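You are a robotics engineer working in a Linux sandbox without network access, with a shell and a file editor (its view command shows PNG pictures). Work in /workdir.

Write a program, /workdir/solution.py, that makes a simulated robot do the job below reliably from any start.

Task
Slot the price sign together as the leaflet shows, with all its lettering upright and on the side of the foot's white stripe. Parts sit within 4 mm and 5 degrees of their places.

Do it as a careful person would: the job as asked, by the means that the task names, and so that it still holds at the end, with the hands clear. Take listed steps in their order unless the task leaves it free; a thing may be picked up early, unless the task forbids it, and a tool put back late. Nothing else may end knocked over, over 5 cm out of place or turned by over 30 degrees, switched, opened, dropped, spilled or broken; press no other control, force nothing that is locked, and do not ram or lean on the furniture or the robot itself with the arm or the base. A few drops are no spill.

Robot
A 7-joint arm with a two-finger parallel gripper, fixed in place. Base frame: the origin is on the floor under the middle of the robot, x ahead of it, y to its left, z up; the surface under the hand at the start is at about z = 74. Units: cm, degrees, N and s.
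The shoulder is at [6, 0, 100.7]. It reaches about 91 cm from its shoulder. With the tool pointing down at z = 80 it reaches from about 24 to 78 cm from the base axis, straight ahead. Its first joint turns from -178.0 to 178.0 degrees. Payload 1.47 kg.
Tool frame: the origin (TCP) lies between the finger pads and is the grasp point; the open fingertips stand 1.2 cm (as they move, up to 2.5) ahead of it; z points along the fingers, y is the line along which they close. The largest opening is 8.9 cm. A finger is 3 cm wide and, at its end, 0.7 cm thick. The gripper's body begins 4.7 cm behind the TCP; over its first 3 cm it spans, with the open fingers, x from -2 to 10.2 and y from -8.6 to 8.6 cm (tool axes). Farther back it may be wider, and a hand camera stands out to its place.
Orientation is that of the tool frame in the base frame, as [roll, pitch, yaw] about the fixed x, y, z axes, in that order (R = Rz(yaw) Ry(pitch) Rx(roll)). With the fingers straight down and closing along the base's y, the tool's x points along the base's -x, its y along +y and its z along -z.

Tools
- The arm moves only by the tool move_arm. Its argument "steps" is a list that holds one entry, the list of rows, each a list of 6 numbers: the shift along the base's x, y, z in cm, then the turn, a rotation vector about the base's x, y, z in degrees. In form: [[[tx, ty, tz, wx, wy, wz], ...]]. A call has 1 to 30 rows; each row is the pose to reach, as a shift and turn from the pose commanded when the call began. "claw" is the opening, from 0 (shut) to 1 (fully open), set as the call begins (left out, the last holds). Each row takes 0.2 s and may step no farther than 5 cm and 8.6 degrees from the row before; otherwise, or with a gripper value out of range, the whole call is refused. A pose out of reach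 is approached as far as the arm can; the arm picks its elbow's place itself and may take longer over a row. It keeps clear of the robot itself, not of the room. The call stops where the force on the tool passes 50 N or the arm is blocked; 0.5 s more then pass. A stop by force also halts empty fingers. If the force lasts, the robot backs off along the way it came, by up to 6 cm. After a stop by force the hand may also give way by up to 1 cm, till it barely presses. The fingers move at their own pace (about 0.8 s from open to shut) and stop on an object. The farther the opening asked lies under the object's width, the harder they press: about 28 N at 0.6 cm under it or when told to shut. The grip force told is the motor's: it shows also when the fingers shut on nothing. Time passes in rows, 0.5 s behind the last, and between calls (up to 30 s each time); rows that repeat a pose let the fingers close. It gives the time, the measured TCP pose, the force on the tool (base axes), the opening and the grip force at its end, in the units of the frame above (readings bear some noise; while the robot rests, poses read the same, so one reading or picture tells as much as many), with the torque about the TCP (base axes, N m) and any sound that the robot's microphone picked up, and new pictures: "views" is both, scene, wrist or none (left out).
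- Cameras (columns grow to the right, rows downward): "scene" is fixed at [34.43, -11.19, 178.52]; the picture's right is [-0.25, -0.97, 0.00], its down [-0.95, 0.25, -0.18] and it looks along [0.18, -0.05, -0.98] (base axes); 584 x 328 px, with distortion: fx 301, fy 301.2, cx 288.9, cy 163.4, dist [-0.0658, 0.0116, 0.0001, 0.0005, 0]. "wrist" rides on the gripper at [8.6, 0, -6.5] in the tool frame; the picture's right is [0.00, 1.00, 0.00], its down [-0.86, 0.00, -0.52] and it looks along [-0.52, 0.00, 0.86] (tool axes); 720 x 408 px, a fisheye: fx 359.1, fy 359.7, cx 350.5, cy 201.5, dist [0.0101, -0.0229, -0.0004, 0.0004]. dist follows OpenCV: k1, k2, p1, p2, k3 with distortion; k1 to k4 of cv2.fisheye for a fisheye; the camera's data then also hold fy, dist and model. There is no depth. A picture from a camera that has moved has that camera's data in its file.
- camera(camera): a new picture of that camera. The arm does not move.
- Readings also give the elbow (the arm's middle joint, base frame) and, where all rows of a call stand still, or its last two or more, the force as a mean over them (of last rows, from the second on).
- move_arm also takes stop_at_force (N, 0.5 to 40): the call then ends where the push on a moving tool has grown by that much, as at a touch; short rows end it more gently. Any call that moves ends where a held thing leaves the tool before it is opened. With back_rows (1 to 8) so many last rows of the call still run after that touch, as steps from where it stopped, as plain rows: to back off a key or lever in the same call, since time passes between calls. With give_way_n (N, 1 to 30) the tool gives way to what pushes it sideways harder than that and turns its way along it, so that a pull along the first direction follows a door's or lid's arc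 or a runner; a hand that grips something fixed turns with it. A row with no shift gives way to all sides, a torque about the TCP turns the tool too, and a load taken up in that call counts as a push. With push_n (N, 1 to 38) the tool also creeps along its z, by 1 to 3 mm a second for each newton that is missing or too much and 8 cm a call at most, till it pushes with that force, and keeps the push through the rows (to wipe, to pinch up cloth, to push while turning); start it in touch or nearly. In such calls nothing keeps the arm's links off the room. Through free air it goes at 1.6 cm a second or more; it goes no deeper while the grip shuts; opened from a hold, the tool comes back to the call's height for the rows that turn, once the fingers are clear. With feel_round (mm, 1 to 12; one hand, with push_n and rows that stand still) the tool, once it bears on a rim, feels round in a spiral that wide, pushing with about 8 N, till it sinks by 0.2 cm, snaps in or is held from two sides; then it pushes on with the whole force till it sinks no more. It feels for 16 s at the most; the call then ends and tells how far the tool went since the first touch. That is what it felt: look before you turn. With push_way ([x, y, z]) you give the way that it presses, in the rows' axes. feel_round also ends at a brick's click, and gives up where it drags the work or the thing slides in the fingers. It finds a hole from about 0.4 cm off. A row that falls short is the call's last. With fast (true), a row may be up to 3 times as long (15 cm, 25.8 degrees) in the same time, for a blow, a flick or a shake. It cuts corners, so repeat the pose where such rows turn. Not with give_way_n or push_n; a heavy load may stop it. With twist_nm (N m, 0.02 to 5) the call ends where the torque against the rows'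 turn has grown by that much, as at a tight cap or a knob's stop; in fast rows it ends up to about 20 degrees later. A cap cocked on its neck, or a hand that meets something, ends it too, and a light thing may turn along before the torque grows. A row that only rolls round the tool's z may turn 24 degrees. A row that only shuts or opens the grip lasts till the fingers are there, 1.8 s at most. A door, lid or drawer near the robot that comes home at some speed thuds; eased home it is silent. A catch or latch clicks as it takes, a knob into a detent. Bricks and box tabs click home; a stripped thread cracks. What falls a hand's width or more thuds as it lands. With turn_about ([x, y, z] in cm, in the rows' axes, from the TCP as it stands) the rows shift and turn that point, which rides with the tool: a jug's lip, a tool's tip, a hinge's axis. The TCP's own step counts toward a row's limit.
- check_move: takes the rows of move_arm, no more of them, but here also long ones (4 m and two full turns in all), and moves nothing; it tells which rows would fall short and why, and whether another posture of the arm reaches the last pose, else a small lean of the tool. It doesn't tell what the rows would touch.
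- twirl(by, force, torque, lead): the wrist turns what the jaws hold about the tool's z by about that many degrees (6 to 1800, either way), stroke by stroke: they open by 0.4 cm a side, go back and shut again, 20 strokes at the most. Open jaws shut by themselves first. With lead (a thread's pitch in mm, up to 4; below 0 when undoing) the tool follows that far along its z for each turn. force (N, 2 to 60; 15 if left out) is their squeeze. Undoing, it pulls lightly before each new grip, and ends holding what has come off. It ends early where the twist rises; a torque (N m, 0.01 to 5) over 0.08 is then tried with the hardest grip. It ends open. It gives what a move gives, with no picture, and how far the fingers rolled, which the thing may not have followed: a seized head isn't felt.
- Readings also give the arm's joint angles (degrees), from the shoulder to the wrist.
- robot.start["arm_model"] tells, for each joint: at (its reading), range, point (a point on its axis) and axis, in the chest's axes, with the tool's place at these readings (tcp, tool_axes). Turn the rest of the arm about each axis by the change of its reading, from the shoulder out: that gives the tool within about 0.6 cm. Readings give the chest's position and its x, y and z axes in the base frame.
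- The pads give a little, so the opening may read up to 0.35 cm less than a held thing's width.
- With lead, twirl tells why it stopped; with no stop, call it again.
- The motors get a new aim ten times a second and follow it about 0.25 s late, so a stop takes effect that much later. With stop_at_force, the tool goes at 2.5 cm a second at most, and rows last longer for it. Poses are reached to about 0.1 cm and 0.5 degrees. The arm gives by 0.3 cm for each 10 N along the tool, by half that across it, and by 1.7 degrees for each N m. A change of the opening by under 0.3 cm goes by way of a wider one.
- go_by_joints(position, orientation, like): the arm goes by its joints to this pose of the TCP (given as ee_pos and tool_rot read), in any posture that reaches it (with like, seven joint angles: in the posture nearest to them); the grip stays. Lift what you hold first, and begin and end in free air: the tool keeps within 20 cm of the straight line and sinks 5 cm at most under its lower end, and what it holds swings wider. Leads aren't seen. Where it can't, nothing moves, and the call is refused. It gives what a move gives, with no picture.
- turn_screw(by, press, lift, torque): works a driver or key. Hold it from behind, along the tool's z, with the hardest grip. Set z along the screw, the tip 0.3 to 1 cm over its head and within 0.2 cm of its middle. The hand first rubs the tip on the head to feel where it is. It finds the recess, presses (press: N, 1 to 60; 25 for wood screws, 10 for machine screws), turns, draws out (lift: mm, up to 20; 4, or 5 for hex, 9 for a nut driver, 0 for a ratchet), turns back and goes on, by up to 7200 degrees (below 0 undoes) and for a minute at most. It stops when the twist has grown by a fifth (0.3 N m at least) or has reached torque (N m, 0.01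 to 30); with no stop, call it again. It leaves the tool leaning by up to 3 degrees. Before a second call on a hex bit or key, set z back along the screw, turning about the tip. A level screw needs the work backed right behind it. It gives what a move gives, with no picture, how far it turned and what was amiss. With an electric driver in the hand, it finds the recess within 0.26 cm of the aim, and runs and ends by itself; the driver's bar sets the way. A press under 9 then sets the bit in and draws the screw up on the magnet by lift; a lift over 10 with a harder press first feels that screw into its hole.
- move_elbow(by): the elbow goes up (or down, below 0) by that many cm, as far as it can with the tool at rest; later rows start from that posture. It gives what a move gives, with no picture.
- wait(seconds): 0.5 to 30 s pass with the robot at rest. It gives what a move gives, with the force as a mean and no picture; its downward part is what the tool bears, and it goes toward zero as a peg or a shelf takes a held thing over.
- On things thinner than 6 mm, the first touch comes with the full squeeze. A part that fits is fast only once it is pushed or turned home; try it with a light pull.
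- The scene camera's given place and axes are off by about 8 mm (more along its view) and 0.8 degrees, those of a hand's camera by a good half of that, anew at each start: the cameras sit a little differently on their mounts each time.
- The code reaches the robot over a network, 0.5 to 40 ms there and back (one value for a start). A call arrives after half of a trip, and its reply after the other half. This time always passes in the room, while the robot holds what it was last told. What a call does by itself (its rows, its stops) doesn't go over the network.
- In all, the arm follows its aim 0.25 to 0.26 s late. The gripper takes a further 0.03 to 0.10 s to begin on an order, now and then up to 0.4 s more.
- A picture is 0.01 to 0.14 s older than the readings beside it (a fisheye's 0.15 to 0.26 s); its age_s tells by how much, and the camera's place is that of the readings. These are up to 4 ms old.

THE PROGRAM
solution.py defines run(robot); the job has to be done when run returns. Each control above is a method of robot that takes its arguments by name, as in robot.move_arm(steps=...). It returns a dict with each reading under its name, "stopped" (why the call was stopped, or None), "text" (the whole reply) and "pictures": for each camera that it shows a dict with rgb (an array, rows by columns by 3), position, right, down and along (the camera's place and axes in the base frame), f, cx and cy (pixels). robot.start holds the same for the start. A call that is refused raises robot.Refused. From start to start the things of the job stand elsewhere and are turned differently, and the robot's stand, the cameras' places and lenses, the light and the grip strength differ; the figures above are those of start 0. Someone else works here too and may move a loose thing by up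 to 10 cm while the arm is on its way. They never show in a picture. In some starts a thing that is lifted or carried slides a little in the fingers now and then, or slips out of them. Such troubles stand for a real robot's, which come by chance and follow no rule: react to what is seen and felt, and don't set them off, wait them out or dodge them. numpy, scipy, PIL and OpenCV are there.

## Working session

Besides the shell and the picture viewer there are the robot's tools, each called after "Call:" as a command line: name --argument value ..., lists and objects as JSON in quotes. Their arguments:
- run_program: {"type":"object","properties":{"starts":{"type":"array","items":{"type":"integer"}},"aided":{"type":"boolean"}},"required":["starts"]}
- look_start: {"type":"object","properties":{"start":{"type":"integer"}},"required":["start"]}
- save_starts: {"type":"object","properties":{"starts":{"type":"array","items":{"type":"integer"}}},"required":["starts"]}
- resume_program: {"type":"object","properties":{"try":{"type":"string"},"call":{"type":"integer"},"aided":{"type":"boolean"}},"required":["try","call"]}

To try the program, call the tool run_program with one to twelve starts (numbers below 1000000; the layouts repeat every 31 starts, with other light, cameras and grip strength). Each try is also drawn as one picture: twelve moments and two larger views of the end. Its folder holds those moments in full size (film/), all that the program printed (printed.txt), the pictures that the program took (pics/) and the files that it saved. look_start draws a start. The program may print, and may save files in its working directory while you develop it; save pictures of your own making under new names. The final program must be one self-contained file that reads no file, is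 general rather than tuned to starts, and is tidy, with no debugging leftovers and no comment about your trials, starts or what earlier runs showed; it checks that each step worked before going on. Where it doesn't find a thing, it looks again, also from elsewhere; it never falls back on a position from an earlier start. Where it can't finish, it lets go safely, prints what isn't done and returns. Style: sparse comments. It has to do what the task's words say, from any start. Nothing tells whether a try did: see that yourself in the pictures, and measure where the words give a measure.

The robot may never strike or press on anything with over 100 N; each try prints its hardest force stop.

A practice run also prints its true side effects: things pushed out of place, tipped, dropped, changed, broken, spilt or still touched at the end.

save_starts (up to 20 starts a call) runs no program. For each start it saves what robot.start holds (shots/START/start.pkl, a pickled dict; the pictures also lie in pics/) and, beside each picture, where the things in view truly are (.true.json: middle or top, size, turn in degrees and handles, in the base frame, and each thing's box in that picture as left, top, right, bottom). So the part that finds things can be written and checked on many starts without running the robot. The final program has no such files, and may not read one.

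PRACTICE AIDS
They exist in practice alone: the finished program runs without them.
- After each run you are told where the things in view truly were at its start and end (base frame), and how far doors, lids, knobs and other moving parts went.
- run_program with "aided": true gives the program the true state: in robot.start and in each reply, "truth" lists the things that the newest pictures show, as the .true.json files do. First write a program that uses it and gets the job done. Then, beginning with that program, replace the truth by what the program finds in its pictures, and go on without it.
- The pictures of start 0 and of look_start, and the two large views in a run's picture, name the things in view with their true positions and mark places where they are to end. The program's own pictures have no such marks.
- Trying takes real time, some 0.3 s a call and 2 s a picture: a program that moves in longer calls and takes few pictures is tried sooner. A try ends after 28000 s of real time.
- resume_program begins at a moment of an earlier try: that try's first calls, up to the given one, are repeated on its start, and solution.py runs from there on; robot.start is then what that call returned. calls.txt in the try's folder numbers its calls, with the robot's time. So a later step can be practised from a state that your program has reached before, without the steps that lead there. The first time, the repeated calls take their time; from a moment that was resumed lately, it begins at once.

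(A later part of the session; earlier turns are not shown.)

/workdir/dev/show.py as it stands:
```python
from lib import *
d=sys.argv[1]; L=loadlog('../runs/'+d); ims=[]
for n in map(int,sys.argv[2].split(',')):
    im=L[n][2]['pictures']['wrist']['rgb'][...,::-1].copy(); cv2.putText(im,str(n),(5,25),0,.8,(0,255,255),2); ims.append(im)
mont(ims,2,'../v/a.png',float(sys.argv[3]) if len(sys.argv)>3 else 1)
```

```bash
cd /workdir; sed -n 140,200p runs/023_start17/trace.txt | cut -c1-200; echo ......; sed -n 440,530p runs/023_start17/trace.txt | grep -v go_b | cut -c1-200
```

```text
lower [ 0.14 -0.05  2.22] [-0.5  0.5 -0.1] True
   #108 347.9 move [58.14, -28.09, 86.67] [-179.9, 44.6, 179.9] [-6, 19, -25, 121, 93, 27, 69] F [0.96, 0.11, 4.23] w 2.43   
  push [0.96 0.11 4.23]
   #109 348.8 move [58.14, -28.09, 86.67] [-179.9, 44.6, 180.0] [-6, 19, -25, 121, 93, 27, 69] F [0.6, 0.2, 2.6] w 2.43   
   #110 350.1 move [58.17, -28.0, 86.51] [-179.9, 44.7, 179.9] [-6, 19, -25, 121, 94, 27, 68] F [-0.1, 0.5, -0.7] w 2.43  stopped in row 4: the force on the tool changed by as much a 
lower [0.17 0.04 2.02] [-0.1  0.5 -0.7] True
   #111 351.4 move [58.17, -27.98, 86.43] [-179.8, 44.6, -180.0] [-6, 19, -25, 121, 94, 27, 68] F [0.65, -0.62, 2.78] w 2.43   
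  push [ 0.65 -0.62  2.78]
   #112 352.3 move [58.07, -27.99, 86.45] [-179.9, 44.7, 180.0] [-6, 19, -25, 121, 94, 27, 68] F [0.4, 0.7, 1.5] w 2.43   
   #113 353.5 move [58.09, -27.98, 86.29] [-179.9, 44.7, 180.0] [-6, 20, -25, 121, 94, 27, 67] F [0.9, 0.9, -0.1] w 2.43  stopped in row 3: the force on the tool changed by as much a 
lower [0.09 0.06 1.8 ] [ 0.9  0.9 -0.1] True
   #114 354.8 move [58.15, -28.01, 86.19] [-179.8, 44.7, 180.0] [-6, 20, -25, 121, 95, 27, 67] F [0.64, 0.16, 1.69] w 2.43   
  push [0.64 0.16 1.69]
   #115 355.7 move [58.13, -28.01, 86.19] [-179.8, 44.7, 180.0] [-6, 20, -25, 121, 95, 27, 67] F [0.7, -0.3, 1.7] w 2.43   
   #116 356.9 move [58.16, -27.99, 86.09] [-179.9, 44.7, 180.0] [-6, 20, -25, 121, 95, 27, 67] F [-0.2, 0.3, -0.1] w 2.43  stopped in row 3: the force on the tool changed by as much a 
lower [0.16 0.05 1.6 ] [-0.2  0.3 -0.1] True
   #117 358.2 move [58.14, -28.12, 85.87] [-179.9, 44.7, 180.0] [-6, 20, -25, 120, 95, 27, 67] F [0.61, -0.03, 2.2] w 2.43   
  push [ 0.61 -0.03  2.2 ]
   #118 359.2 move [58.17, -28.12, 85.84] [-179.8, 44.4, 180.0] [-6, 20, -25, 120, 95, 27, 67] F [-1.2, -0.1, 0.0] w 2.43   
   #119 360.4 move [58.22, -28.06, 85.75] [-179.9, 44.8, 179.9] [-7, 20, -25, 120, 96, 27, 66] F [-0.5, 0.2, 0.4] w 2.43  stopped in row 3: the force on the tool changed by as much a 
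lower [ 0.22 -0.02  1.26] [-0.5  0.2  0.4] True
   #120 361.7 move [58.23, -28.08, 85.65] [-179.8, 44.5, 180.0] [-7, 21, -25, 120, 95, 27, 67] F [0.38, 0.3, 2.9] w 2.43   
  push [0.38 0.3  2.9 ]
   #121 362.6 move [58.17, -28.0, 85.64] [-179.7, 44.6, -179.8] [-6, 21, -25, 120, 96, 27, 66] F [0.6, -0.2, 0.4] w 2.43   
   #122 363.7 move [58.17, -27.99, 85.64] [-179.7, 44.6, -179.9] [-6, 21, -25, 120, 96, 27, 66] F [-0.12, -0.15, 0.97] w 2.43 PIC  
held upright [1.58 0.14 0.41] 69 0.51 0.89
   #123 374.2 move [58.18, -27.98, 85.65] [-179.8, 44.6, -180.0] [-7, 21, -25, 120, 96, 27, 66] F [0.07, 0.09, 0.08] w 4.78   
   #124 375.3 move [58.14, -28.06, 89.62] [-179.8, 44.6, -180.0] [-5, 15, -26, 121, 86, 26, 75] F [0.4, 0.6, 0.4] w 4.78   
   #125 377.2 move [58.31, -28.06, 98.92] [-179.8, 44.5, 180.0] [-2, 5, -29, 121, 61, 26, 98] F [-0.9, 1.2, -0.1] w 8.83   
   #126 379.0 go_b [49.86, -21.25, 102.82] [-179.9, 9.1, -155.2] [-25, -2, -3, 111, 7, 65, 123] F [0.6, 0.2, 0.0] w 8.83   
   #127 380.1 move [49.89, -21.24, 102.79] [180.0, 9.0, -155.1] [-25, -2, -3, 111, 7, 66, 123] F [-0.07, 0.21, 0.06] w 8.83 PIC  
foot [ 59.88 -16.59  75.35] -90.0
inspect upright [-0.03  0.    0.4   1.52  0.02 -1.16] 183 0.42 0.58
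inspect upright [-0.07  0.01  0.98  6.31  0.93  0.63] 248 0.36 0.60
   #128 382.7 go_b [55.09, -21.45, 104.69] [179.9, -3.1, -134.9] [-13, 12, -10, 88, 0, 80, 111] F [-0.8, -0.6, -0.8] w 8.83   
   #129 383.8 move [55.09, -21.44, 104.69] [179.9, -3.1, -134.9] [-13, 12, -10, 88, 0, 80, 111] F [-0.04, 0.11, 0.06] w 8.83 PIC  
foot [ 59.89 -16.59  75.35] -90.0
inspect upright [-0.06  0.01  0.19  0.77  0.33 -1.06] 361 0.28 0.75
inspect upright [-0.06  0.    1.61  8.21  0.78 -1.79] 412 0.30 0.75
   #130 386.0 go_b [55.08, -32.07, 101.16] [-180.0, 1.2, -140.3] [-22, 22, -14, 81, 6, 77, 103] F [-0.2, -0.5, -0.1] w 8.83   
   #131 387.1 move [55.13, -32.04, 101.18] [-180.0, 1.2, -140.2] [-22, 22, -14, 81, 6, 77, 102] F [0.0, 0.22, 0.14] w 8.83 PIC  
   #132 389.9 go_b [52.7, -25.24, 100.5] [-157.7, -6.5, -142.4] [-19, -1, -3, 117, -21, 48, 130] F [0.1, 0.4, -0.1] w 8.83   
   #133 391.1 move [52.7, -25.25, 100.5] [-157.8, -6.5, -142.4] [-19, 0, -3, 117, -21, 48, 130] F [-0.05, -0.09, -0.11] w 8.83 PIC  
   #134 393.1 go_b [59.91, -14.14, 98.65] [-179.8, -62.9, -90.4] [9, 20, -2, 103, -62, 80, 123] F [-0.3, -0.1, -0.2] w 8.83   
   #135 394.3 move [59.87, -14.09, 98.59] [-179.8, -63.0, -90.4] [9, 20, -2, 103, -62, 80, 123] F [-0.09, 0.12, 0.33] w 8.83 PIC  
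   #136 396.2 go_b [58.99, -21.51, 100.36] [160.1, -26.4, -67.2] [-8, 20, -1, 89, -32, 77, 71] F [0.8, 0.3, 0.1] w 8.83   
   #137 398.0 go_b [61.38, -29.95, 102.02] [179.9, -10.8, -50.3] [-26, 22, -1, 81, -4, 66, 24] F [-1.0, 0.5, 0.5] w 8.83   
   #138 399.1 move [61.38, -29.94, 102.02] [179.9, -10.8, -50.3] [-26, 22, -1, 81, -4, 66, 24] F [0.34, 0.24, 0.12] w 8.83 PIC  
inspect upright [-0.03  0.01 -0.81 -3.26 -0.03 -0.3 ] 767 0.16 0.69
inspect upright [-0.03  0.01 -0.78 -3.27 -0.1  -0.35] 767 0.17 0.69
MEND upright inf
>> Trouble: the upright is not in its place
   #139 402.7 go_b [56.03, 13.89, 107.97] [179.9, -30.9, 0.1] [14, -13, 3, 123, -13, 40, 26] F [0.5, -0.2, 0.7] w 8.83   
   #140 404.6 move [55.98, 14.09, 108.0] [179.9, -31.0, 0.1] [15, -13, 3, 123, -13, 40, 26] F [0.22, -0.04, -0.17] w 8.83 PIC  
   #141 407.8 go_b [53.94, -33.93, 108.0] [-179.8, -31.1, -0.1] [-31, 3, -10, 103, 27, 51, -54] F [0.0, -1.0, 0.8] w 8.83   
   #142 409.7 move [53.98, -34.04, 108.01] [-179.8, -31.1, -0.1] [-31, 3, -10, 103, 27, 51, -54] F [0.02, 0.08, 0.12] w 8.83 PIC  
   #143 412.7 go_b [55.01, -27.4, 99.48] [-179.9, 0.0, -90.1] [-24, 17, -6, 90, 1, 72, 59] F [-0.2, 0.4, -0.2] w 8.83   
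   #144 413.8 move [55.02, -27.41, 99.5] [-179.9, 0.0, -90.0] [-24, 17, -6, 90, 1, 72, 59] F [0.2, 0.21, 0.09] w 8.83 PIC  
   #145 417.1 go_b [46.98, 1.92, 99.53] [-179.9, 0.2, 69.9] [5, -12, -2, 125, 0, 67, -66] F [0.0, -0.7, -0.1] w 8.83   
   #146 418.2 move [47.01, 1.89, 99.53] [-179.9, 0.1, 69.8] [4, -12, -2, 125, 0, 67, -66] F [0.06, 0.09, -0.24] w 8.83 PIC  
trace of upright [ 52.8  -28.    76.95]
......
   #310 815.7 move [35.21, 9.25, 85.08] [179.9, -44.9, -101.6] [87, 10, -50, 134, -22, 74, 149] F [0.62, 0.36, -0.58] w 7.01 PIC  
hover [-0.01 -0.03  0.  ] 0.1912343913724391
   #311 817.7 move [35.22, 9.18, 80.87] [179.9, -45.2, -101.2] [84, 18, -47, 136, -17, 66, 147] F [0.2, -0.9, 0.0] w 7.01   
   #312 819.8 move [35.16, 9.1, 76.84] [179.9, -45.2, -101.2] [81, 25, -44, 136, -13, 59, 146] F [0.0, -0.2, 0.6] w 7.01   
   #313 821.6 move [35.19, 9.16, 76.88] [-179.9, -45.1, -101.2] [81, 25, -44, 136, -14, 59, 147] F [0.63, 0.76, 2.46] w 4.59 PIC  
held red name slat [-0.02  0.07  0.02] 174 0.98 1.00
   #314 822.7 move [35.19, 9.18, 78.34] [-179.9, -45.0, -101.3] [82, 22, -45, 136, -15, 62, 147] F [-0.9, 0.1, -0.5] w 4.59   
   #315 825.4 move [35.2, 9.0, 98.81] [-179.9, -45.0, -101.3] [90, -9, -48, 124, -31, 101, 151] F [0.8, -0.4, -0.7] w 4.59   
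   #318 830.6 move [49.97, 13.55, 90.13] [179.9, 44.9, -89.9] [0, 5, -1, 129, 54, 61, 54] F [0.5, -0.16, -0.77] w 4.59 PIC  
held red name slat [-0.44 -0.05  0.34] 179 1.00 0.99
SLID [-0.44 -0.    0.34]
   #319 832.6 move [49.99, 12.94, 87.58] [179.9, 44.9, -89.9] [0, 8, -1, 129, 55, 59, 50] F [0.2, -0.1, -0.6] w 4.59   
   #320 833.9 move [50.01, 12.92, 87.12] [179.9, 44.9, -89.9] [0, 9, -1, 129, 55, 58, 50] F [-0.4, -0.7, 1.2] w 4.59  stopped in row 4: the force on the tool changed by as much a 
lower [ 0.01 -0.    0.18] [-0.4 -0.7  1.2] True
   #321 835.0 move [49.99, 13.02, 87.1] [179.9, 44.9, -89.9] [0, 9, -1, 129, 55, 58, 50] F [0.13, -0.04, 0.27] w 6.97   
   #322 836.1 move [49.96, 13.01, 91.07] [180.0, 44.9, -89.9] [0, 4, -1, 128, 53, 62, 55] F [0.2, 0.4, 0.4] w 6.97   
   #323 837.3 move [50.19, 13.07, 98.8] [179.9, 44.8, -90.0] [0, -2, -2, 123, 48, 69, 64] F [0.1, -0.5, 0.7] w 8.9   
   #325 840.0 move [49.98, 8.1, 97.65] [-180.0, 7.0, -89.9] [2, -5, 4, 121, 8, 63, 93] F [0.21, 0.12, 0.23] w 8.9 PIC  
>> Trouble: the red name slat is no longer where it was
   #327 843.4 move [55.97, 14.0, 108.05] [179.9, -30.8, 0.1] [16, -13, 2, 123, -13, 40, 26] F [0.28, -0.1, -0.02] w 8.9 PIC  
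   #329 848.4 move [53.97, -34.04, 107.92] [-179.8, -31.0, -0.2] [-29, 3, -12, 103, 27, 51, -54] F [-0.05, 0.09, 0.0] w 8.9 PIC  
   #331 852.5 move [55.01, -27.41, 99.53] [-179.9, -0.1, -89.9] [-23, 17, -7, 90, 2, 72, 59] F [-0.04, 0.0, 0.14] w 8.9 PIC  
   #333 857.0 move [47.03, 1.91, 99.48] [179.9, 0.0, 70.0] [3, -12, 0, 125, 0, 66, -67] F [0.13, -0.03, 0.12] w 8.9 PIC  
trace of red name slat [50.    4.   75.45]
   #335 864.7 move [54.59, -4.1, 97.93] [-180.0, 1.0, -60.5] [-4, 3, 0, 110, 0, 66, 54] F [0.13, -0.16, -0.32] w 8.9 PIC  
   #337 870.5 move [41.92, -0.58, 97.97] [-179.9, 1.0, -150.2] [-5, -22, 3, 137, 1, 64, 147] F [0.07, -0.06, -0.2] w 8.9 PIC  
   #339 877.7 move [45.39, 12.09, 97.94] [179.9, 1.0, 119.6] [18, -11, -1, 127, -1, 64, -101] F [-0.05, -0.2, -0.11] w 8.9 PIC  
   #341 881.1 move [53.26, 5.89, 97.51] [180.0, -11.1, 29.5] [7, -6, -2, 125, 5, 50, -27] F [-0.04, -0.1, 0.01] w 8.9 PIC  
any way red name slat [50.26  9.23 75.37] [-0.13  0.99 -0.04] 0.84 lying 0.59 1
read red name slat 0.19624645 0.9675323
survey [('foot', (array([ 59.86, -16.57,  75.35]), -90)), ('blue nam', (array([ 59.86, -12.82,  79.05]), -90)), ('blue pri', (array([ 59.85, -24.32,  79.05]), -90)), ('red name', (array([50.26,  9.23,
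mount [ 0.11 -0.03  0.41] [-0.1   0.25  0.11] 73.95373821273148
plan red name slat 2.64 [-0.71  0.71 -0.  ] [ 0.7 -2.5  0. ] [0. 0. 0.] 7.0000000000000036 [ 75.71  50.68 -49.29 109.96  -9.06  62.73 123.1 ]
   #345 907.7 move [50.43, 10.17, 85.78] [176.7, -52.7, -86.2] [79, 41, -54, 110, -14, 70, 121] F [-0.06, 0.05, -0.7] w 6.97 PIC  
hover [ 0.01 -0.09 -0.  ] 0.03694780156166515
   #346 909.7 move [50.32, 10.15, 81.74] [176.7, -52.7, -86.2] [77, 45, -51, 110, -12, 66, 122] F [-0.8, 0.6, 0.4] w 6.97   
   #347 911.9 move [50.25, 10.15, 77.69] [176.7, -52.7, -86.2] [74, 49, -48, 110, -10, 62, 124] F [0.3, -0.3, -0.1] w 6.97   
   #348 913.2 move [50.26, 10.17, 77.72] [176.7, -52.7, -86.2] [74, 49, -48, 110, -10, 62, 124] F [-0.14, -0.16, 0.17] w 4.61 PIC  
held red name slat [-0.02  0.06  0.06] 117 1.00 0.81
   #349 914.2 move [50.29, 10.16, 79.17] [176.7, -52.7, -86.2] [75, 48, -49, 110, -11, 64, 123] F [-0.8, 1.1, -0.3] w 4.61   
   #350 916.6 move [50.45, 10.25, 99.73] [176.6, -52.7, -86.1] [86, 29, -63, 102, -22, 86, 114] F [-0.5, -0.5, 0.0] w 4.61   
   #354 922.5 move [54.02, 13.63, 84.63] [-180.0, 45.0, -90.1] [1, 18, -1, 121, 57, 57, 49] F [0.46, -0.39, -0.89] w 4.61 PIC  
held red name slat [-0.02 -0.03  0.01] 119 1.00 0.86
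   #355 924.5 move [53.98, 13.57, 82.3] [-180.0, 45.0, -90.1] [0, 21, -1, 121, 59, 56, 46] F [0.4, -0.2, -0.9] w 4.61   
   #356 925.8 move [53.98, 13.46, 81.68] [-179.9, 45.0, -90.1] [0, 22, -1, 121, 59, 55, 45] F [0.1, 0.0, 0.6] w 4.61  stopped in row 4: the force on the tool changed by as much a 
lower [-0.02 -0.07 -0.04] [0.1 0.  0.6] True
   #357 927.1 move [53.98, 13.46, 81.68] [-179.9, 45.0, -90.0] [0, 22, -1, 121, 59, 55, 45] F [-0.03, -0.09, 0.27] w 6.94   
   #358 928.3 move [53.92, 13.61, 85.8] [-179.9, 45.0, -90.1] [0, 16, -1, 121, 56, 58, 50] F [0.1, 0.2, -0.2] w 6.94   
plan red name slat 3.7 [-0.71  0.   -0.71] [0.7  0.   2.52] [0. 0. 0.] 3.2 [ -24.63   12.54   44.5   140.9  -126.     24.65  -43.91]
   #359 955.4 move [53.86, 13.59, 99.03] [-179.9, 45.0, -90.1] [0, 4, -2, 116, 48, 70, 65] F [0.9, 0.3, 0.5] w 4.59   
   #363 963.3 move [51.49, 15.9, 89.54] [-179.8, 45.0, -179.9] [-45, -6, 60, 141, -105, 6, -59] F [0.42, -0.25, -0.92] w 4.59 PIC  
   #364 965.4 move [51.67, 15.88, 98.95] [-179.7, 45.0, -179.9] [-6, -19, 24, 148, -43, 8, -120] F [-0.1, -0.5, -1.0] w 8.9   
   #366 971.8 move [53.09, 9.85, 98.43] [-180.0, 1.2, -98.4] [-3, 1, 14, 112, 0, 65, 109] F [0.12, 0.04, 0.14] w 8.9 PIC  
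   #368 977.0 move [49.45, 11.95, 98.4] [-179.9, 1.0, -138.6] [-28, -6, 41, 119, 5, 64, 149] F [0.04, 0.06, 0.06] w 8.9 PIC  
   #370 984.3 move [49.95, 20.59, 98.49] [-180.0, 1.2, 131.4] [23, 2, 2, 111, -1, 66, -105] F [0.07, 0.04, 0.28] w 8.9 PIC  
   #372 987.9 move [55.75, 17.57, 99.29] [-179.9, -10.9, 41.8] [19, 2, -1, 112, 5, 55, -26] F [0.12, 0.07, 0.11] w 8.9 PIC  
>> Trouble: the red name slat is no longer where it was
   #374 991.2 move [55.98, 13.94, 108.03] [180.0, -31.1, -0.1] [16, -13, 2, 123, -13, 40, 26] F [0.31, 0.01, 0.02] w 8.9 PIC  
   #376 994.7 move [54.0, -34.0, 108.03] [-179.8, -31.2, 0.0] [-30, 3, -11, 103, 27, 51, -54] F [0.11, -0.1, -0.23] w 8.9 PIC  
   #378 998.8 move [55.01, -27.45, 99.53] [179.9, 0.0, -90.1] [-23, 17, -6, 90, 2, 72, 59] F [-0.03, -0.3, -0.1] w 8.9 PIC  
```

```bash
cd /workdir/dev; sed -n 118,141p ../runs/023_start17/trace.txt | cut -c1-200; grep -n PIC ../runs/023_start17/trace.txt | sed -n 20,45p | cut -c1-60
```

```text
plan upright 1.36 [ 0.   -0.71  0.71] [-0.    1.89 -0.7 ] [0. 0. 0.] 4.8000000000000025 [ -54.97   47.07    8.04   91.75   70.67   29.8  -112.02]
   #93 310.5 move [50.75, 16.11, 98.35] [-180.0, -0.2, -0.1] [13, 0, 6, 113, 0, 65, 19] F [-0.5, -0.7, -0.3] w 4.8   
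   #94 313.4 go_b [56.64, -47.19, 98.59] [179.9, -45.2, 0.9] [-50, 26, 0, 91, 53, 44, -85] F [0.6, -0.2, -0.5] w 4.8   
   #95 315.2 move [56.53, -47.12, 84.85] [179.9, -45.1, 0.9] [-53, 37, 4, 94, 65, 34, -102] F [0.19, -0.18, -0.21] w 4.8 PIC  
hover [ 0.09 -0.02  0.  ] 0.08148789998794871
   #96 317.2 move [56.79, -47.13, 80.96] [179.9, -45.1, 0.9] [-53, 42, 6, 93, 68, 31, -107] F [0.6, -0.3, 0.4] w 4.8   
   #97 319.3 move [56.69, -47.26, 76.93] [179.9, -45.2, 0.9] [-54, 47, 7, 91, 71, 29, -112] F [-0.2, 0.5, -0.1] w 4.8   
   #98 320.6 move [56.68, -47.24, 76.91] [179.9, -45.2, 0.9] [-54, 47, 7, 91, 71, 29, -112] F [0.01, 0.09, -0.05] w 2.41 PIC  
held upright [-0.02  0.05 -0.06] 86 0.99 1.00
   #99 321.7 move [56.69, -47.18, 78.48] [179.9, -45.1, 0.9] [-54, 45, 7, 92, 69, 30, -110] F [0.3, 0.1, -0.4] w 2.41   
   #100 323.7 move [56.66, -47.28, 98.95] [179.9, -45.1, 0.9] [-50, 26, 0, 91, 52, 44, -84] F [-0.1, -0.1, 0.4] w 2.41   
   #101 328.9 go_b [50.01, -27.99, 105.64] [-179.9, 44.7, 179.9] [-13, -14, -23, 131, 40, 31, 112] F [0.6, -0.4, -0.5] w 2.41   
   #102 330.8 move [50.24, -28.0, 89.75] [179.8, 45.4, 179.9] [-7, 4, -29, 134, 86, 26, 68] F [0.06, 1.36, 5.54] w 2.44 PIC  ['heard: thud']
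held upright [ 1.81 -0.16 -0.4 ] 97 0.24 0.94
sign [-0.01 -0.05 -0.   -0.   -0.    0.01] 164 0.92 0.97
   #103 341.9 move [58.17, -28.05, 87.1] [-180.0, 44.7, 179.8] [-6, 19, -25, 121, 92, 27, 70] F [0.5, 0.5, 4.6] w 2.43   
   #104 343.2 move [58.11, -28.07, 86.93] [-179.9, 44.7, -180.0] [-6, 19, -25, 121, 93, 27, 69] F [-1.0, -0.7, 0.9] w 2.43  stopped in row 4: the force on the tool changed by as much a 
lower [ 0.11 -0.03  2.44] [-1.  -0.7  0.9] True
   #105 344.5 move [58.08, -28.09, 86.85] [-179.9, 44.6, 180.0] [-6, 19, -25, 121, 93, 27, 69] F [0.37, 0.23, 2.99] w 2.43   
  push [0.37 0.23 2.99]
   #106 345.4 move [57.96, -28.06, 86.85] [-179.9, 44.7, 179.9] [-6, 19, -25, 121, 93, 27, 69] F [0.9, 0.0, 1.0] w 2.43   
   #107 346.5 move [58.14, -28.09, 86.71] [-179.9, 44.7, 179.9] [-6, 19, -25, 121, 93, 27, 69] F [-0.5, 0.5, -0.1] w 2.43  stopped in row 3: the force on the tool changed by as much a 
lower [ 0.14 -0.05  2.22] [-0.5  0.5 -0.1] True
   #108 347.9 move [58.14, -28.09, 86.67] [-179.9, 44.6, 179.9] [-6, 19, -25, 121, 93, 27, 69] F [0.96, 0.11, 4.23] w 2.43   
65:   #52 189.1 move [58.5, -25.62, 97.74] [-180.0, 1.0, 84.
67:   #54 192.6 move [60.73, -34.1, 97.12] [180.0, -10.8, -5
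74:   #60 204.4 move [58.56, -35.08, 78.44] [129.0, 28.4, 17
80:   #65 212.1 move [55.95, 14.01, 108.01] [179.8, -31.2, 0
82:   #67 217.1 move [53.97, -33.99, 107.96] [179.9, -30.9, 
84:   #69 221.3 move [54.99, -27.35, 99.53] [179.9, 0.0, -90
86:   #71 225.7 move [47.05, 1.9, 99.52] [179.8, 0.1, 70.0] 
89:   #73 235.3 move [45.94, -37.23, 96.98] [179.9, 1.0, -14
91:   #75 239.3 move [44.32, -31.1, 96.98] [179.8, 1.2, 174.
93:   #77 246.4 move [54.49, -22.77, 96.91] [179.8, 1.0, 84.
95:   #79 249.9 move [58.03, -32.45, 98.4] [180.0, -11.1, -5
101:   #81 282.6 move [53.44, -32.17, 83.15] [180.0, 0.0, 0.
105:   #84 288.1 move [53.32, -32.2, 76.6] [180.0, 0.0, 0.0]
110:   #88 297.4 move [50.14, 15.99, 79.74] [-179.9, 0.0, -0
121:   #95 315.2 move [56.53, -47.12, 84.85] [179.9, -45.1, 
125:   #98 320.6 move [56.68, -47.24, 76.91] [179.9, -45.2, 
130:   #102 330.8 move [50.24, -28.0, 89.75] [179.8, 45.4, 1
164:   #122 363.7 move [58.17, -27.99, 85.64] [-179.7, 44.6,
170:   #127 380.1 move [49.89, -21.24, 102.79] [180.0, 9.0, 
175:   #129 383.8 move [55.09, -21.44, 104.69] [179.9, -3.1,
180:   #131 387.1 move [55.13, -32.04, 101.18] [-180.0, 1.2,
182:   #133 391.1 move [52.7, -25.25, 100.5] [-157.8, -6.5, 
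184:   #135 394.3 move [59.87, -14.09, 98.59] [-179.8, -63.0
187:   #138 399.1 move [61.38, -29.94, 102.02] [179.9, -10.8
193:   #140 404.6 move [55.98, 14.09, 108.0] [179.9, -31.0, 
195:   #142 409.7 move [53.98, -34.04, 108.01] [-179.8, -31.
```

```bash
cd /workdir/dev; python3 show.py 023_start17 98,102,122,127 1
```

```text
(no output)
```

View /workdir/v/a.png

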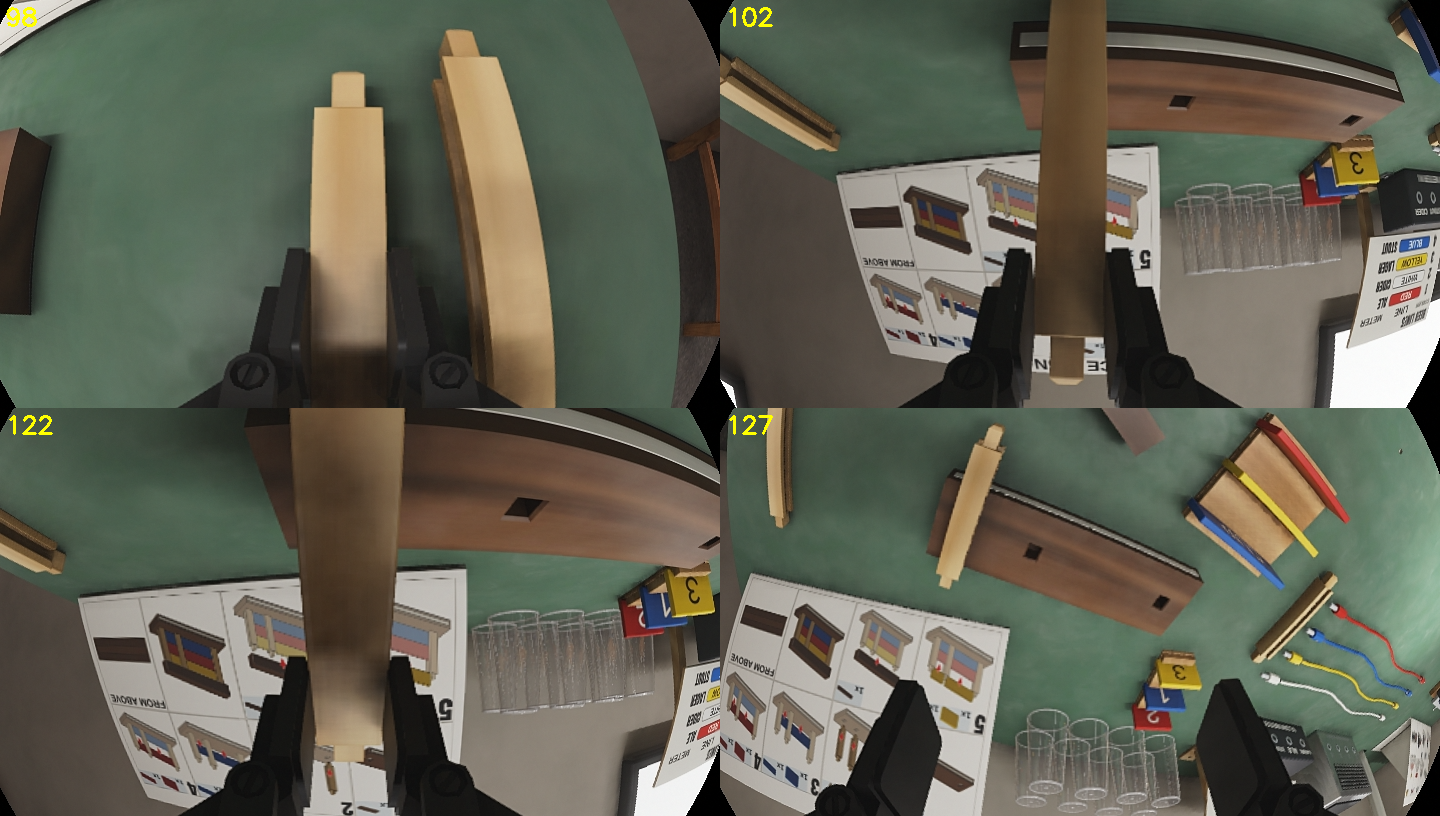

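```bash
cd /workdir; grep -h "^held" runs/02[0-3]_*/trace.txt | awk '{m=$(NF-1); s=$(NF-2); n++; if (m<0.7||s<30) c++} END{print n,c}'; grep -n "^held" runs/02[0-3]_*/trace.txt | awk '{m=$(NF-1); s=$(NF-2); if (m<0.7||s<30) print}' | cut -c1-140; grep -n "heard" runs/02[0-3]_*/trace.txt | cut -c1-250 | sed 's/\[[-0-9., ]*\] \[[-0-9., ]*\] \[[-0-9., ]*\]//' | head -70
```

```text
811 13
runs/021_start11/trace.txt:293:held blue price slat [-0.12  0.03  0.33] 48 0.60 0.90
runs/021_start11/trace.txt:316:held blue price slat [-0.02  0.01 -0.02] 11 1.00 0.57
runs/021_start3/trace.txt:338:held yellow name slat [-0.02  0.06  0.5 ] 170 0.32 0.80
runs/022_start16/trace.txt:170:held upright [ 1.5  -0.02  1.36] 98 0.40 1.00
runs/022_start7/trace.txt:253:held red name slat [-0.03  0.02  0.04] 174 0.63 0.95
runs/022_start8/trace.txt:350:held red price slat [-0.06  0.    0.08] 115 0.59 0.96
runs/023_start17/trace.txt:131:held upright [ 1.81 -0.16 -0.4 ] 97 0.24 0.94
runs/023_start17/trace.txt:165:held upright [1.58 0.14 0.41] 69 0.51 0.89
runs/023_start18/trace.txt:289:held blue price slat [-0.42  0.04  0.16] 104 0.59 0.98
runs/023_start18/trace.txt:295:held blue price slat [-0.06 -0.    0.1 ] 104 0.53 1.00
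runs/023_start18/trace.txt:376:held blue price slat [-0.13  0.09  0.05] 29 0.93 0.64
runs/023_start21/trace.txt:489:held red price slat [-0.15  0.03 -0.03] 32 0.66 0.12
runs/023_start27/trace.txt:459:held red price slat [-0.02  0.04  0.03] 97 0.68 0.91
runs/020_start19/trace.txt:119:   #93 206.4 go_b  F [0.2, 0.5, 0.8] w 0.0   ['heard: thud, thud, thud']
runs/021_start22/trace.txt:88:   #66 186.8 move  F [-0.3, 0.1, 0.4] w 0.0  stopped in row 6: the held thing left the tool; the commande ['heard: thud']
runs/022_start22/trace.txt:34:   #28 94.2 move  F [-0.02, -0.1, -0.67] w 0.02 PIC stopped in row 7: the held thing left the tool; the commande ['heard: thud']
runs/022_start22/trace.txt:68:   #54 159.3 move  F [0.3, 0.3, -0.5] w 0.05   ['heard: thud']
runs/023_start10/trace.txt:151:   #114 314.4 go_b  F [1.9, 0.1, 1.1] w 0.0  the held thing left the tool; the commanded pose is now the  ['heard: thud']
runs/023_start17/trace.txt:130:   #102 330.8 move  F [0.06, 1.36, 5.54] w 2.44 PIC  ['heard: thud']
runs/023_start21/trace.txt:642:   #449 1122.6 move  F [0.0, -0.5, 0.2] w 0.02  stopped in row 6: the held thing left the tool; the commande ['heard: thud']
runs/023_start23/trace.txt:63:   #45 130.4 move  F [-0.7, -0.6, 2.4] w 0.0  stopped in row 6: the held thing left the tool; the commande ['heard: thud']
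runs/023_start27/trace.txt:41:   #34 115.8 move  F [0.7, -0.6, 1.2] w 0.0  stopped in row 6: the held thing left the tool; the commande ['heard: thud']
```

```bash
cd /workdir; cat src/b_view.py src/c_search.py
```

```text
class Camera:
    """What is learnt about the wrist camera and the table: mount error, colour cast, height."""

    def __init__(self):
        self.offset, self.mount = None, np.eye(4)
        self.table = TABLE
        self.cast = None
        self.back = np.full(len(AREA_Y), 78.0)


class View:
    def __init__(self, camera, picture, tool, opening):
        self.camera, self.tool, self.opening = camera, tool, opening
        self.rgb = picture["rgb"].astype(np.float32)
        if camera.offset is None:
            camera.offset = apply(inv(tool), picture["position"])
        self.nominal = shift(*apply(tool, camera.offset))
        axes = np.array([picture["right"], picture["down"], picture["along"]]).T
        self.nominal[:3, :3] = Rotation.from_matrix(axes).as_matrix()
        self.focal = np.array([picture["f"], picture["fy"]])
        self.middle = np.array([picture["cx"], picture["cy"]])
        self.distortion = np.r_[picture["dist"][3::-1], 1.0]
        self.maps = {}

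    @property
    def pose(self):
        return self.nominal @ self.camera.mount

    def project(self, points):
        local = apply(inv(self.pose), points)
        radius = np.hypot(local[..., 0], local[..., 1]) + 1e-9
        angle = np.arctan2(radius, local[..., 2])
        bent = angle * np.polyval(self.distortion, np.minimum(angle, 1.3) ** 2)
        return local[..., :2] * (bent / radius)[..., None] * self.focal + self.middle

    def slope(self, points, normals):
        """Pixels that an edge moves along its normal for each cm that its point moves."""
        moved = self.project(points[:, None] + np.eye(3) * 0.01) - self.project(points)[:, None]
        return (moved * normals[:, None]).sum(2) / 0.01

    def sees(self, points, boxes=()):
        pixels = self.project(points)
        size = np.array(self.rgb.shape[1::-1])
        seen = ((pixels > 3) & (pixels < size - 4)).all(1)
        seen &= norm((pixels - self.middle) / self.focal, axis=1) < 0.97
        for pose, half in finger_boxes(self.tool, self.opening) + list(boxes):
            starts = apply(inv(pose), points)
            rays = apply(inv(pose), self.pose[:3, 3]) - starts
            enter, leave = passage(starts, rays, half)
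            seen &= (np.minimum(leave, 1) - np.maximum(enter, 0)) * norm(rays, axis=1) < 0.05
        return seen

    def tones(self):
        """Log red/green, log blue/green and log green."""
        if "tones" not in self.maps:
            red, green, blue = cv2.split(np.log(cv2.GaussianBlur(self.rgb, (0, 0), 0.8) + 5))
            self.maps["tones"] = cv2.merge([red - green, blue - green, green])
        return self.maps["tones"]

    def likeness(self, colour):
        if colour not in self.maps:
            red, blue, _ = cv2.split(self.tones() - self.camera.cast)
            margin = {
                "wood": np.minimum.reduce([(red - 0.6 * blue - 0.15) * 5, (red - 0.13) * 6, (0.85 - red) * 3,
                                           (blue + 0.6) * 3]),
                "red": (red + 0.7 * np.minimum(blue, 0) - 0.62) * 2.5,
                "yellow": (-blue - np.maximum(red, 0.22) - 0.02) * 4,
                "blue": (blue - 0.6 * np.maximum(red, 0) - 0.21) * 3,
                "table": np.minimum(0.13 - red, 0.2 - abs(blue)) * 8,
            }[colour]
            self.maps[colour] = np.clip(0.5 + margin, 0, 1).astype(np.float32)
        return self.maps[colour]

    def sample(self, image, pixels):
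        flat = pixels.reshape(-1, 2).astype(np.float32)
        padded = np.resize(flat, (len(flat) // 256 + 1, 256, 2))
        values = cv2.remap(image, padded, None, cv2.INTER_LINEAR, borderMode=cv2.BORDER_REPLICATE)
        return values.reshape(-1, *image.shape[2:])[:len(flat)].reshape(pixels.shape[:-1] + image.shape[2:])

    def colour_at(self, colour, points):
        return self.sample(self.likeness(colour), self.project(points))

    def find_edges(self, shape, pose, radius, boxes, outline):
        """Where the shape's edge samples lie in the picture: by its colour's outline, or by any contrast."""
        edges = shape.edges @ pose[:3, :3].T
        points = edges[:, 0] + pose[:3, 3]
        sight = self.pose[:3, 3] - points
        facing = (edges[:, 2:] * sight[:, None]).sum(2) / norm(sight, axis=1)[:, None]
        keep = (facing.max(1) > 0.06) & ((facing.min(1) < 0) | (not outline))
        keep[keep] = self.sees(points[keep], list(boxes) + [(pose, box - 0.03) for box in shape.boxes])
        edges, points = edges[keep], points[keep]
        pixels = self.project(points)
        along = self.project(points + edges[:, 1] * 0.05) - pixels
        along /= norm(along, axis=1)[:, None] + 1e-9
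        normals = along[:, ::-1] * [1, -1]
        outward = self.project(points + (edges[:, 2] + edges[:, 3]) * 0.05) - pixels
        normals *= np.where((normals * outward).sum(1) < 0, -1, 1)[:, None]

        steps = np.arange(-radius - 1.5, radius + 1.51, 0.5)
        line = pixels[:, None] + normals[:, None] * steps[:, None]
        image = self.likeness(shape.colour) if outline else self.rgb
        profile = sum(self.sample(image, line + along[:, None] * k) for k in (-1.5, 0, 1.5)) / 3
        if outline:
            strength = (profile[:, :-4] - profile[:, 4:]) / 0.15
        else:
            strength = norm(profile[:, :-4] - profile[:, 4:], axis=2) / (4 + 0.04 * profile.mean((1, 2)))[:, None]
        steps, rows = steps[2:-2], np.arange(len(points))
        peak = (strength[:, 1:-1] >= strength[:, :-2]) & (strength[:, 1:-1] > strength[:, 2:])
        merit = peak * np.sqrt(np.maximum(strength[:, 1:-1], 0)) * np.exp(-0.5 * (steps[1:-1] / radius) ** 2)
        best = merit.argmax(1) + 1
        left, top, right = (strength[rows, best + k] for k in (-1, 0, 1))
        offset = steps[best] + np.clip(0.25 * (left - right) / (left - 2 * top + right - 1e-6), -0.5, 0.5)
        weight = np.clip(top / 3, 0, 1) * (top > 1) * peak[rows, best - 1]
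        on_table = points[:, 2] < self.camera.table + 0.3
        return dict(view=self, points=shape.edges[keep, 0], pixels=pixels + normals * offset[:, None],
                    normals=normals, weight=weight, trust=np.where(on_table, 0.25, 1.0))


def misses(found, pose):
    view, points = found["view"], apply(pose, found["points"])
    miss = ((found["pixels"] - view.project(points)) * found["normals"]).sum(1)
    return miss, view.slope(points, found["normals"]), points


def motion_rows(slope, points, frame):
    """Change of each miss for a shift (cm) and turn (degrees) about and along the frame's axes."""
    arm = np.cross(points - frame[:3, 3], slope)
    return np.hstack([slope @ frame[:3, :3], np.radians(arm @ frame[:3, :3])])


def nudge(change):
    return shift(*change[:3]) @ spin(change[3:])


class Fit:
    """The pose at which rigidly joined shapes best match the edges in some views.

    pieces are (shape, pose in the whole); freedom is the spread allowed for each shift and turn
    in the axes of `axes`; reach is how far (cm) an edge may lie from where it is expected.
    """

    def __init__(self, pieces, pose, views, freedom, reach, boxes=(), axes=None):
        self.pieces, self.views = pieces, views
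        frame = placed(np.eye(4) if axes is None else axes, pose[:3, 3])
        freedom = np.array(freedom, float)
        prior = np.diag(1 / np.maximum(freedom, 1e-5) ** 2)
        change, self.pose = np.zeros(6), pose
        for stage in (reach, reach * 0.6, reach * 0.3, 0, 0):
            self.found = []
            for view, (shape, place) in itertools.product(views, pieces):
                others = [(self.pose @ p, box - 0.03) for s, p in pieces if p is not place for box in s.boxes]
                scale = view.focal[0] / norm((self.pose @ place)[:3, 3] - view.pose[:3, 3])
                radius = np.clip(round(stage * scale), 3, 40) if stage else max(2, round(0.18 * scale))
                found = view.find_edges(shape, self.pose @ place, radius, others + list(boxes), stage > 0)
                found.update(points=apply(place, found["points"]), spread=radius / 3, leeway=max(1, 0.13 * scale))
                self.found.append(found)
            for _ in range(3):
                matrix, vector = prior.copy(), -prior @ change
                for found in self.found:
                    miss, slope, points = misses(found, self.pose)
                    rows = motion_rows(slope, points, placed(frame, self.pose[:3, 3]))
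                    weight = found["weight"] * found["trust"] / (1 + (miss / found["spread"]) ** 2)
                    matrix += rows.T @ (rows * weight[:, None])
                    vector += rows.T @ (miss * weight)
                change += np.linalg.solve(matrix, vector)
                self.pose = frame @ nudge(change) @ inv(frame) @ pose
        self.change, self.strayed = change, norm(change[:3]) > 3 * reach + 0.3
        self.judge(boxes)

    def judge(self, boxes):
        """match: the least share, over the part's axes, of expected edges that were met. tint: colour agreement."""
        met, expected, tints = np.zeros(3), np.zeros(3), []
        for found in self.found:
            miss, slope, _ = misses(found, self.pose)
            share = (slope @ self.pose[:3, :3]) ** 2
            share *= (found["trust"] / (share.sum(1) + 1e-9))[:, None]
            expected += share.sum(0)
            met += share[(abs(miss) < found["leeway"]) & (found["weight"] > 0)].sum(0)
        self.seen = expected.sum()
        self.match = min([met.sum() / (self.seen + 1e-9)] + list((met + 1) / (expected + 1)))
        for view, (shape, place) in itertools.product(self.views, self.pieces[:1]):
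            pose = self.pose @ place
            inside = apply(pose, shape.half * grid(*[np.linspace(-0.85, 0.85, 7 if h > 2 else 2) * min(1, h / 2)
                                                     for h in shape.half]))
            tints.extend(view.colour_at(shape.colour, inside[view.sees(inside, boxes)]))
        self.tint = float(np.mean(tints)) if tints else 0.0

    @property
    def good(self):
        least_tint = 0.25 if self.pieces[0][0].colour == "wood" and self.match > 0.75 else 0.55
        return self.seen > 25 and self.match > 0.5 and self.tint > least_tint and not self.strayed

    @property
    def merit(self):
        return self.match * min(self.tint, 0.8) * min(self.seen, 300) ** 0.5


def calibrate(camera, sightings):
    """Adjust the camera's mount, the table's height and the poses of parts lying on it, all together."""
    count = 7 + 3 * len(sightings)
    prior = np.diag(1 / np.r_[0.6, 0.6, 1.0, 0.6, 0.6, 0.6, 1.0, np.full(count - 7, 50.0)] ** 2)
    for _ in range(4):
        so_far = np.r_[camera.mount[:3, 3], turn_between(np.eye(4), camera.mount), camera.table - TABLE]
        matrix, vector = prior.copy(), -prior @ np.r_[so_far, np.zeros(count - 7)]
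        for i, (part, edges) in enumerate(sightings):
            for found in edges:
                miss, slope, points = misses(found, part.pose)
                rows = np.zeros((len(miss), count))
                rows[:, :6] = -motion_rows(slope, points, found["view"].pose)
                own = motion_rows(slope, points, shift(*part.pose[:3, 3]))
                rows[:, 6], rows[:, 7 + 3 * i:10 + 3 * i] = own[:, 2], own[:, [0, 1, 5]]
                weight = found["weight"] * found["trust"] / (1 + (miss / max(0.5, np.median(abs(miss)))) ** 2)
                matrix += rows.T @ (rows * weight[:, None])
                vector += rows.T @ (miss * weight)
        change = np.linalg.solve(matrix, vector)
        camera.mount = camera.mount @ nudge(change[:6])
        camera.table += change[6]
        for (part, _), (x, y, yaw) in zip(sightings, change[7:].reshape(-1, 3)):
            part.pose = placed(turn("z", yaw) @ part.pose, part.pose[:3, 3] + [x, y, change[6]])


CELL = 0.4
AREA_X, AREA_Y = np.arange(22, 90, CELL), np.arange(-76, 40, CELL)
ON_TABLE, ANY_WAY = (3, 3, 0, 0, 0, 6), (2, 2, 2, 8, 8, 8)
Face = namedtuple("Face", "contrast sharpness patch")


def footprint_map(views, colour, heights, boxes=()):
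    """For each table cell, how well an upright column there shows the colour in all views."""
    cells = grid(AREA_X, AREA_Y)
    total, weight = np.full(len(cells), 3e-6), np.full(len(cells), 1e-5)
    for view in views:
        columns = [np.c_[cells, np.full(len(cells), z)] for z in heights]
        trust = view.sees(columns[-1], boxes) / ((columns[-1] - view.pose[:3, 3]) ** 2).sum(1)
        total += trust * np.min([view.colour_at(colour, column) for column in columns], 0)
        weight += trust
    return (total / weight).reshape(len(AREA_X), -1).astype(np.float32)


def blank_out(chart, boxes, margin, value):
    for pose, half in boxes:
        corners = apply(pose, box_corners(np.array(half) + margin))
        cells = np.round((corners[:, 1::-1] - [AREA_Y[0], AREA_X[0]]) / CELL).astype(np.int32)
        cv2.fillConvexPoly(chart, cv2.convexHull(cells), value)


def rectangles(chart, half, count):
    """The best places (x, y, yaw) for a rectangle on the chart, with nothing like it just around."""
    size = int((norm(half) + 2) / CELL)
    offsets = grid(*[np.arange(-size, size + 1) * CELL] * 2)
    best, yaws = np.full(chart.shape, -1.0), np.zeros(chart.shape)
    for yaw in np.arange(0, 180, 3 if max(half) > 10 else 5):
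        outside = (abs(offsets @ turn("z", yaw)[:2, :2]) - half).max(1).reshape(2 * size + 1, -1)
        inner, ring = np.clip(0.5 - outside / CELL, 0, 1), (outside > 0.6) & (outside < 1.6)
        score = cv2.filter2D(chart, -1, (inner / inner.sum() - ring / ring.sum()).astype(np.float32))
        yaws[score > best] = yaw
        best = np.maximum(best, score)
    for _ in range(count):
        i, j = np.unravel_index(best.argmax(), best.shape)
        if best[i, j] < 0.2:
            return
        yield AREA_X[i], AREA_Y[j], yaws[i, j]
        cv2.circle(best, (int(j), int(i)), int(max(2.5, max(half) / 2) / CELL), -1.0, -1)


def search(views, shape, floor, taken):
    """Fits of the shape resting as it usually does at height floor, away from the boxes already taken."""
    extent = abs(shape.at_rest[:3, :3]) @ shape.half
    top = floor + 2 * extent[2]
    chart = footprint_map(views, shape.colour, (max(floor + 0.2, top - 2.9), top - 0.2))
    blank_out(chart, [(pose, half) for pose, half in taken if pose[2, 3] + half[2] > floor + 1.2], 0.3, 0.1)
    for x, y, yaw in rectangles(chart, extent[:2], 4):
        for along in (0, TENON, -TENON) if shape is UPRIGHT else (0,):
            pose = shift(x, y, floor + extent[2]) @ turn("z", yaw) @ shape.at_rest @ shift(z=along)
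            fit = Fit([(shape, ALONE)], pose, views, ON_TABLE, 1.2, taken)
            yield fit
            if fit.match > 0.65:
                break


class Traces:
    """What some views show of a colour over the free table that the known parts don't account for."""

    def __init__(self, views, colour, parts, free):
        self.views, self.images, self.table = views, [], views[0].camera.table
        borders = cv2.findContours(np.uint8(free), cv2.RETR_LIST, cv2.CHAIN_APPROX_NONE)[0]
        borders = [np.c_[AREA_X[cells[:, 0, 1]], AREA_Y[cells[:, 0, 0]], np.full(len(cells), self.table)]
                   for cells in borders if len(cells) > 60]
        for view in views:
            image = view.likeness(colour) - 0.5
            mask = cv2.fillPoly(np.zeros(image.shape, np.uint8), [np.int32(view.project(b)) for b in borders], 1)
            image = np.minimum(image, mask)
            known = [(apply(part.pose, part.shape.edges[:, 0]), part.shape.colour == colour) for part in parts]
            known += [(apply(pose, box_corners(half)), False) for pose, half in finger_boxes(view.tool, view.opening)[:4]]
            for points, alike in known:
                mask = np.zeros(image.shape, np.uint8)
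                cv2.fillConvexPoly(mask, cv2.convexHull(view.project(points).astype(np.int32)), 1)
                mask = cv2.dilate(mask, np.ones((5, 5), np.uint8)) > 0
                image[mask] = 0 if alike else np.maximum(image[mask], 0)
            image[[0, -1]] = image[:, [0, -1]] = 0
            self.images.append(image)

    def votes(self, points):
        return np.array([view.sample(image, view.project(points)) for view, image in zip(self.views, self.images)])

    def at(self, points):
        votes = self.votes(points)
        return votes.mean(0) + np.minimum(votes.min(0), 0)

    def places(self, part):
        """Where to look for the part: where it was, unless it has clearly gone, and where most of its colour shows."""
        if part.last_pose is not None and self.at(apply(part.last_pose, part.shape.edges[:, 0] * 0.9)).mean() > -0.05:
            yield part.last_pose[:3, 3]
        heights = self.table + np.array([0.5, 1.5, 3, 5, 7, 10, 14, 19])
        support = self.at(grid(AREA_X, AREA_Y, heights)).reshape(len(AREA_X), len(AREA_Y), -1)
        chart = cv2.GaussianBlur(np.interp(support.max(2), (0.09, 0.22), (0, 1)), (0, 0), 2 / CELL)
        for _ in range(3):
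            i, j = np.unravel_index(chart.argmax(), chart.shape)
            if chart[i, j] < 0.08:
                return
            yield np.array([AREA_X[i], AREA_Y[j], heights[support[i, j].argmax()]])
            cv2.circle(chart, (int(j), int(i)), int(10 / CELL), 0.0, -1)

    def guess(self, shape, point, random):
        """A pose near the point at which the shape's rim lies on the colour and its body covers it, in all views."""
        rim = shape.edges[random.choice(len(shape.edges), 60), 0]
        rim -= 0.15 * np.sign(rim)
        places = point + random.uniform(-1, 1, (100000, 3)) * (shape.half.max() + 5)
        places = places[places[:, 2] > self.table]
        support = self.at(places)
        sights = [(view.pose[:3, 3], place) for view, votes in zip(self.views, self.votes(places))
                  for place in places[(support > 0.05) & (votes > 0.25)][:25]]
        eyes, aims = np.reshape(sights, (-1, 2, 3)).transpose(1, 0, 2)
        places = places[np.argsort(-support)[:1500]]
        angles = np.c_[random.choice((0, 90), (len(places), 2)), random.uniform(0, 180, len(places))]
        turns = Rotation.from_euler("xyz", angles, degrees=True)
        for spread in np.geomspace(1, 0.04, 14):
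            axes = turns.as_matrix()
            offsets = rim @ axes.transpose(0, 2, 1)
            places[:, 2] = np.maximum(places[:, 2], self.table + 0.15 - offsets[..., 2].min(1))
            enter, leave = passage((eyes - places[:, None]) @ axes, (aims - eyes) @ axes, shape.corners.max(0) + 0.1)
            scores = self.at(places[:, None] + offsets).mean(1) + 0.7 * (enter < leave).sum(1) / (len(eyes) + 1)
            best = np.tile(np.argsort(-scores)[:50], 20)
            noise = random.normal(size=(len(best), 6)) * spread * (np.arange(len(best)) >= 50)[:, None]
            places = places[best] + 2 * noise[:, :3]
            turns = Rotation.from_rotvec(noise[:, 3:] * 2.5 / shape.half.max()) * turns[best]
        return shift(*places[0]) @ spin(turns[0].as_rotvec(degrees=True))


def see_face(view, shape, pose, boxes):
    """The middle of the face on the part's -y as this view shows it; None if it doesn't show it well."""
    width = min(7.0, shape.half[0] - 1.1)
    across, heights = np.linspace(-width, width, int(20 * width) + 1), np.linspace(-1.1, 1.1, 23)
    points = apply(pose, grid(across, [-shape.half[1] - 0.01], heights))
    middle = points.mean(0)
    along, up = view.project(middle + pose[:3, [0, 2]].T) - view.project(middle)
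    sharpness = abs(along[0] * up[1] - along[1] * up[0]) / max(norm(along), norm(up))
    if sharpness < 4.5 or view.sees(points, list(boxes) + [(pose, shape.half)]).mean() < 0.98:
        return None
    tone = view.sample(view.tones(), view.project(points))[:, 2].reshape(len(across), -1)
    patch = tone - np.median(tone, 0)
    return Face(np.percentile(abs(patch[:, 2:]), 96), sharpness, patch)


def resemblance(patch, other):
    return cv2.matchTemplate(np.ascontiguousarray(patch), other[5:-5, 3:-3], cv2.TM_CCOEFF_NORMED).max()
```

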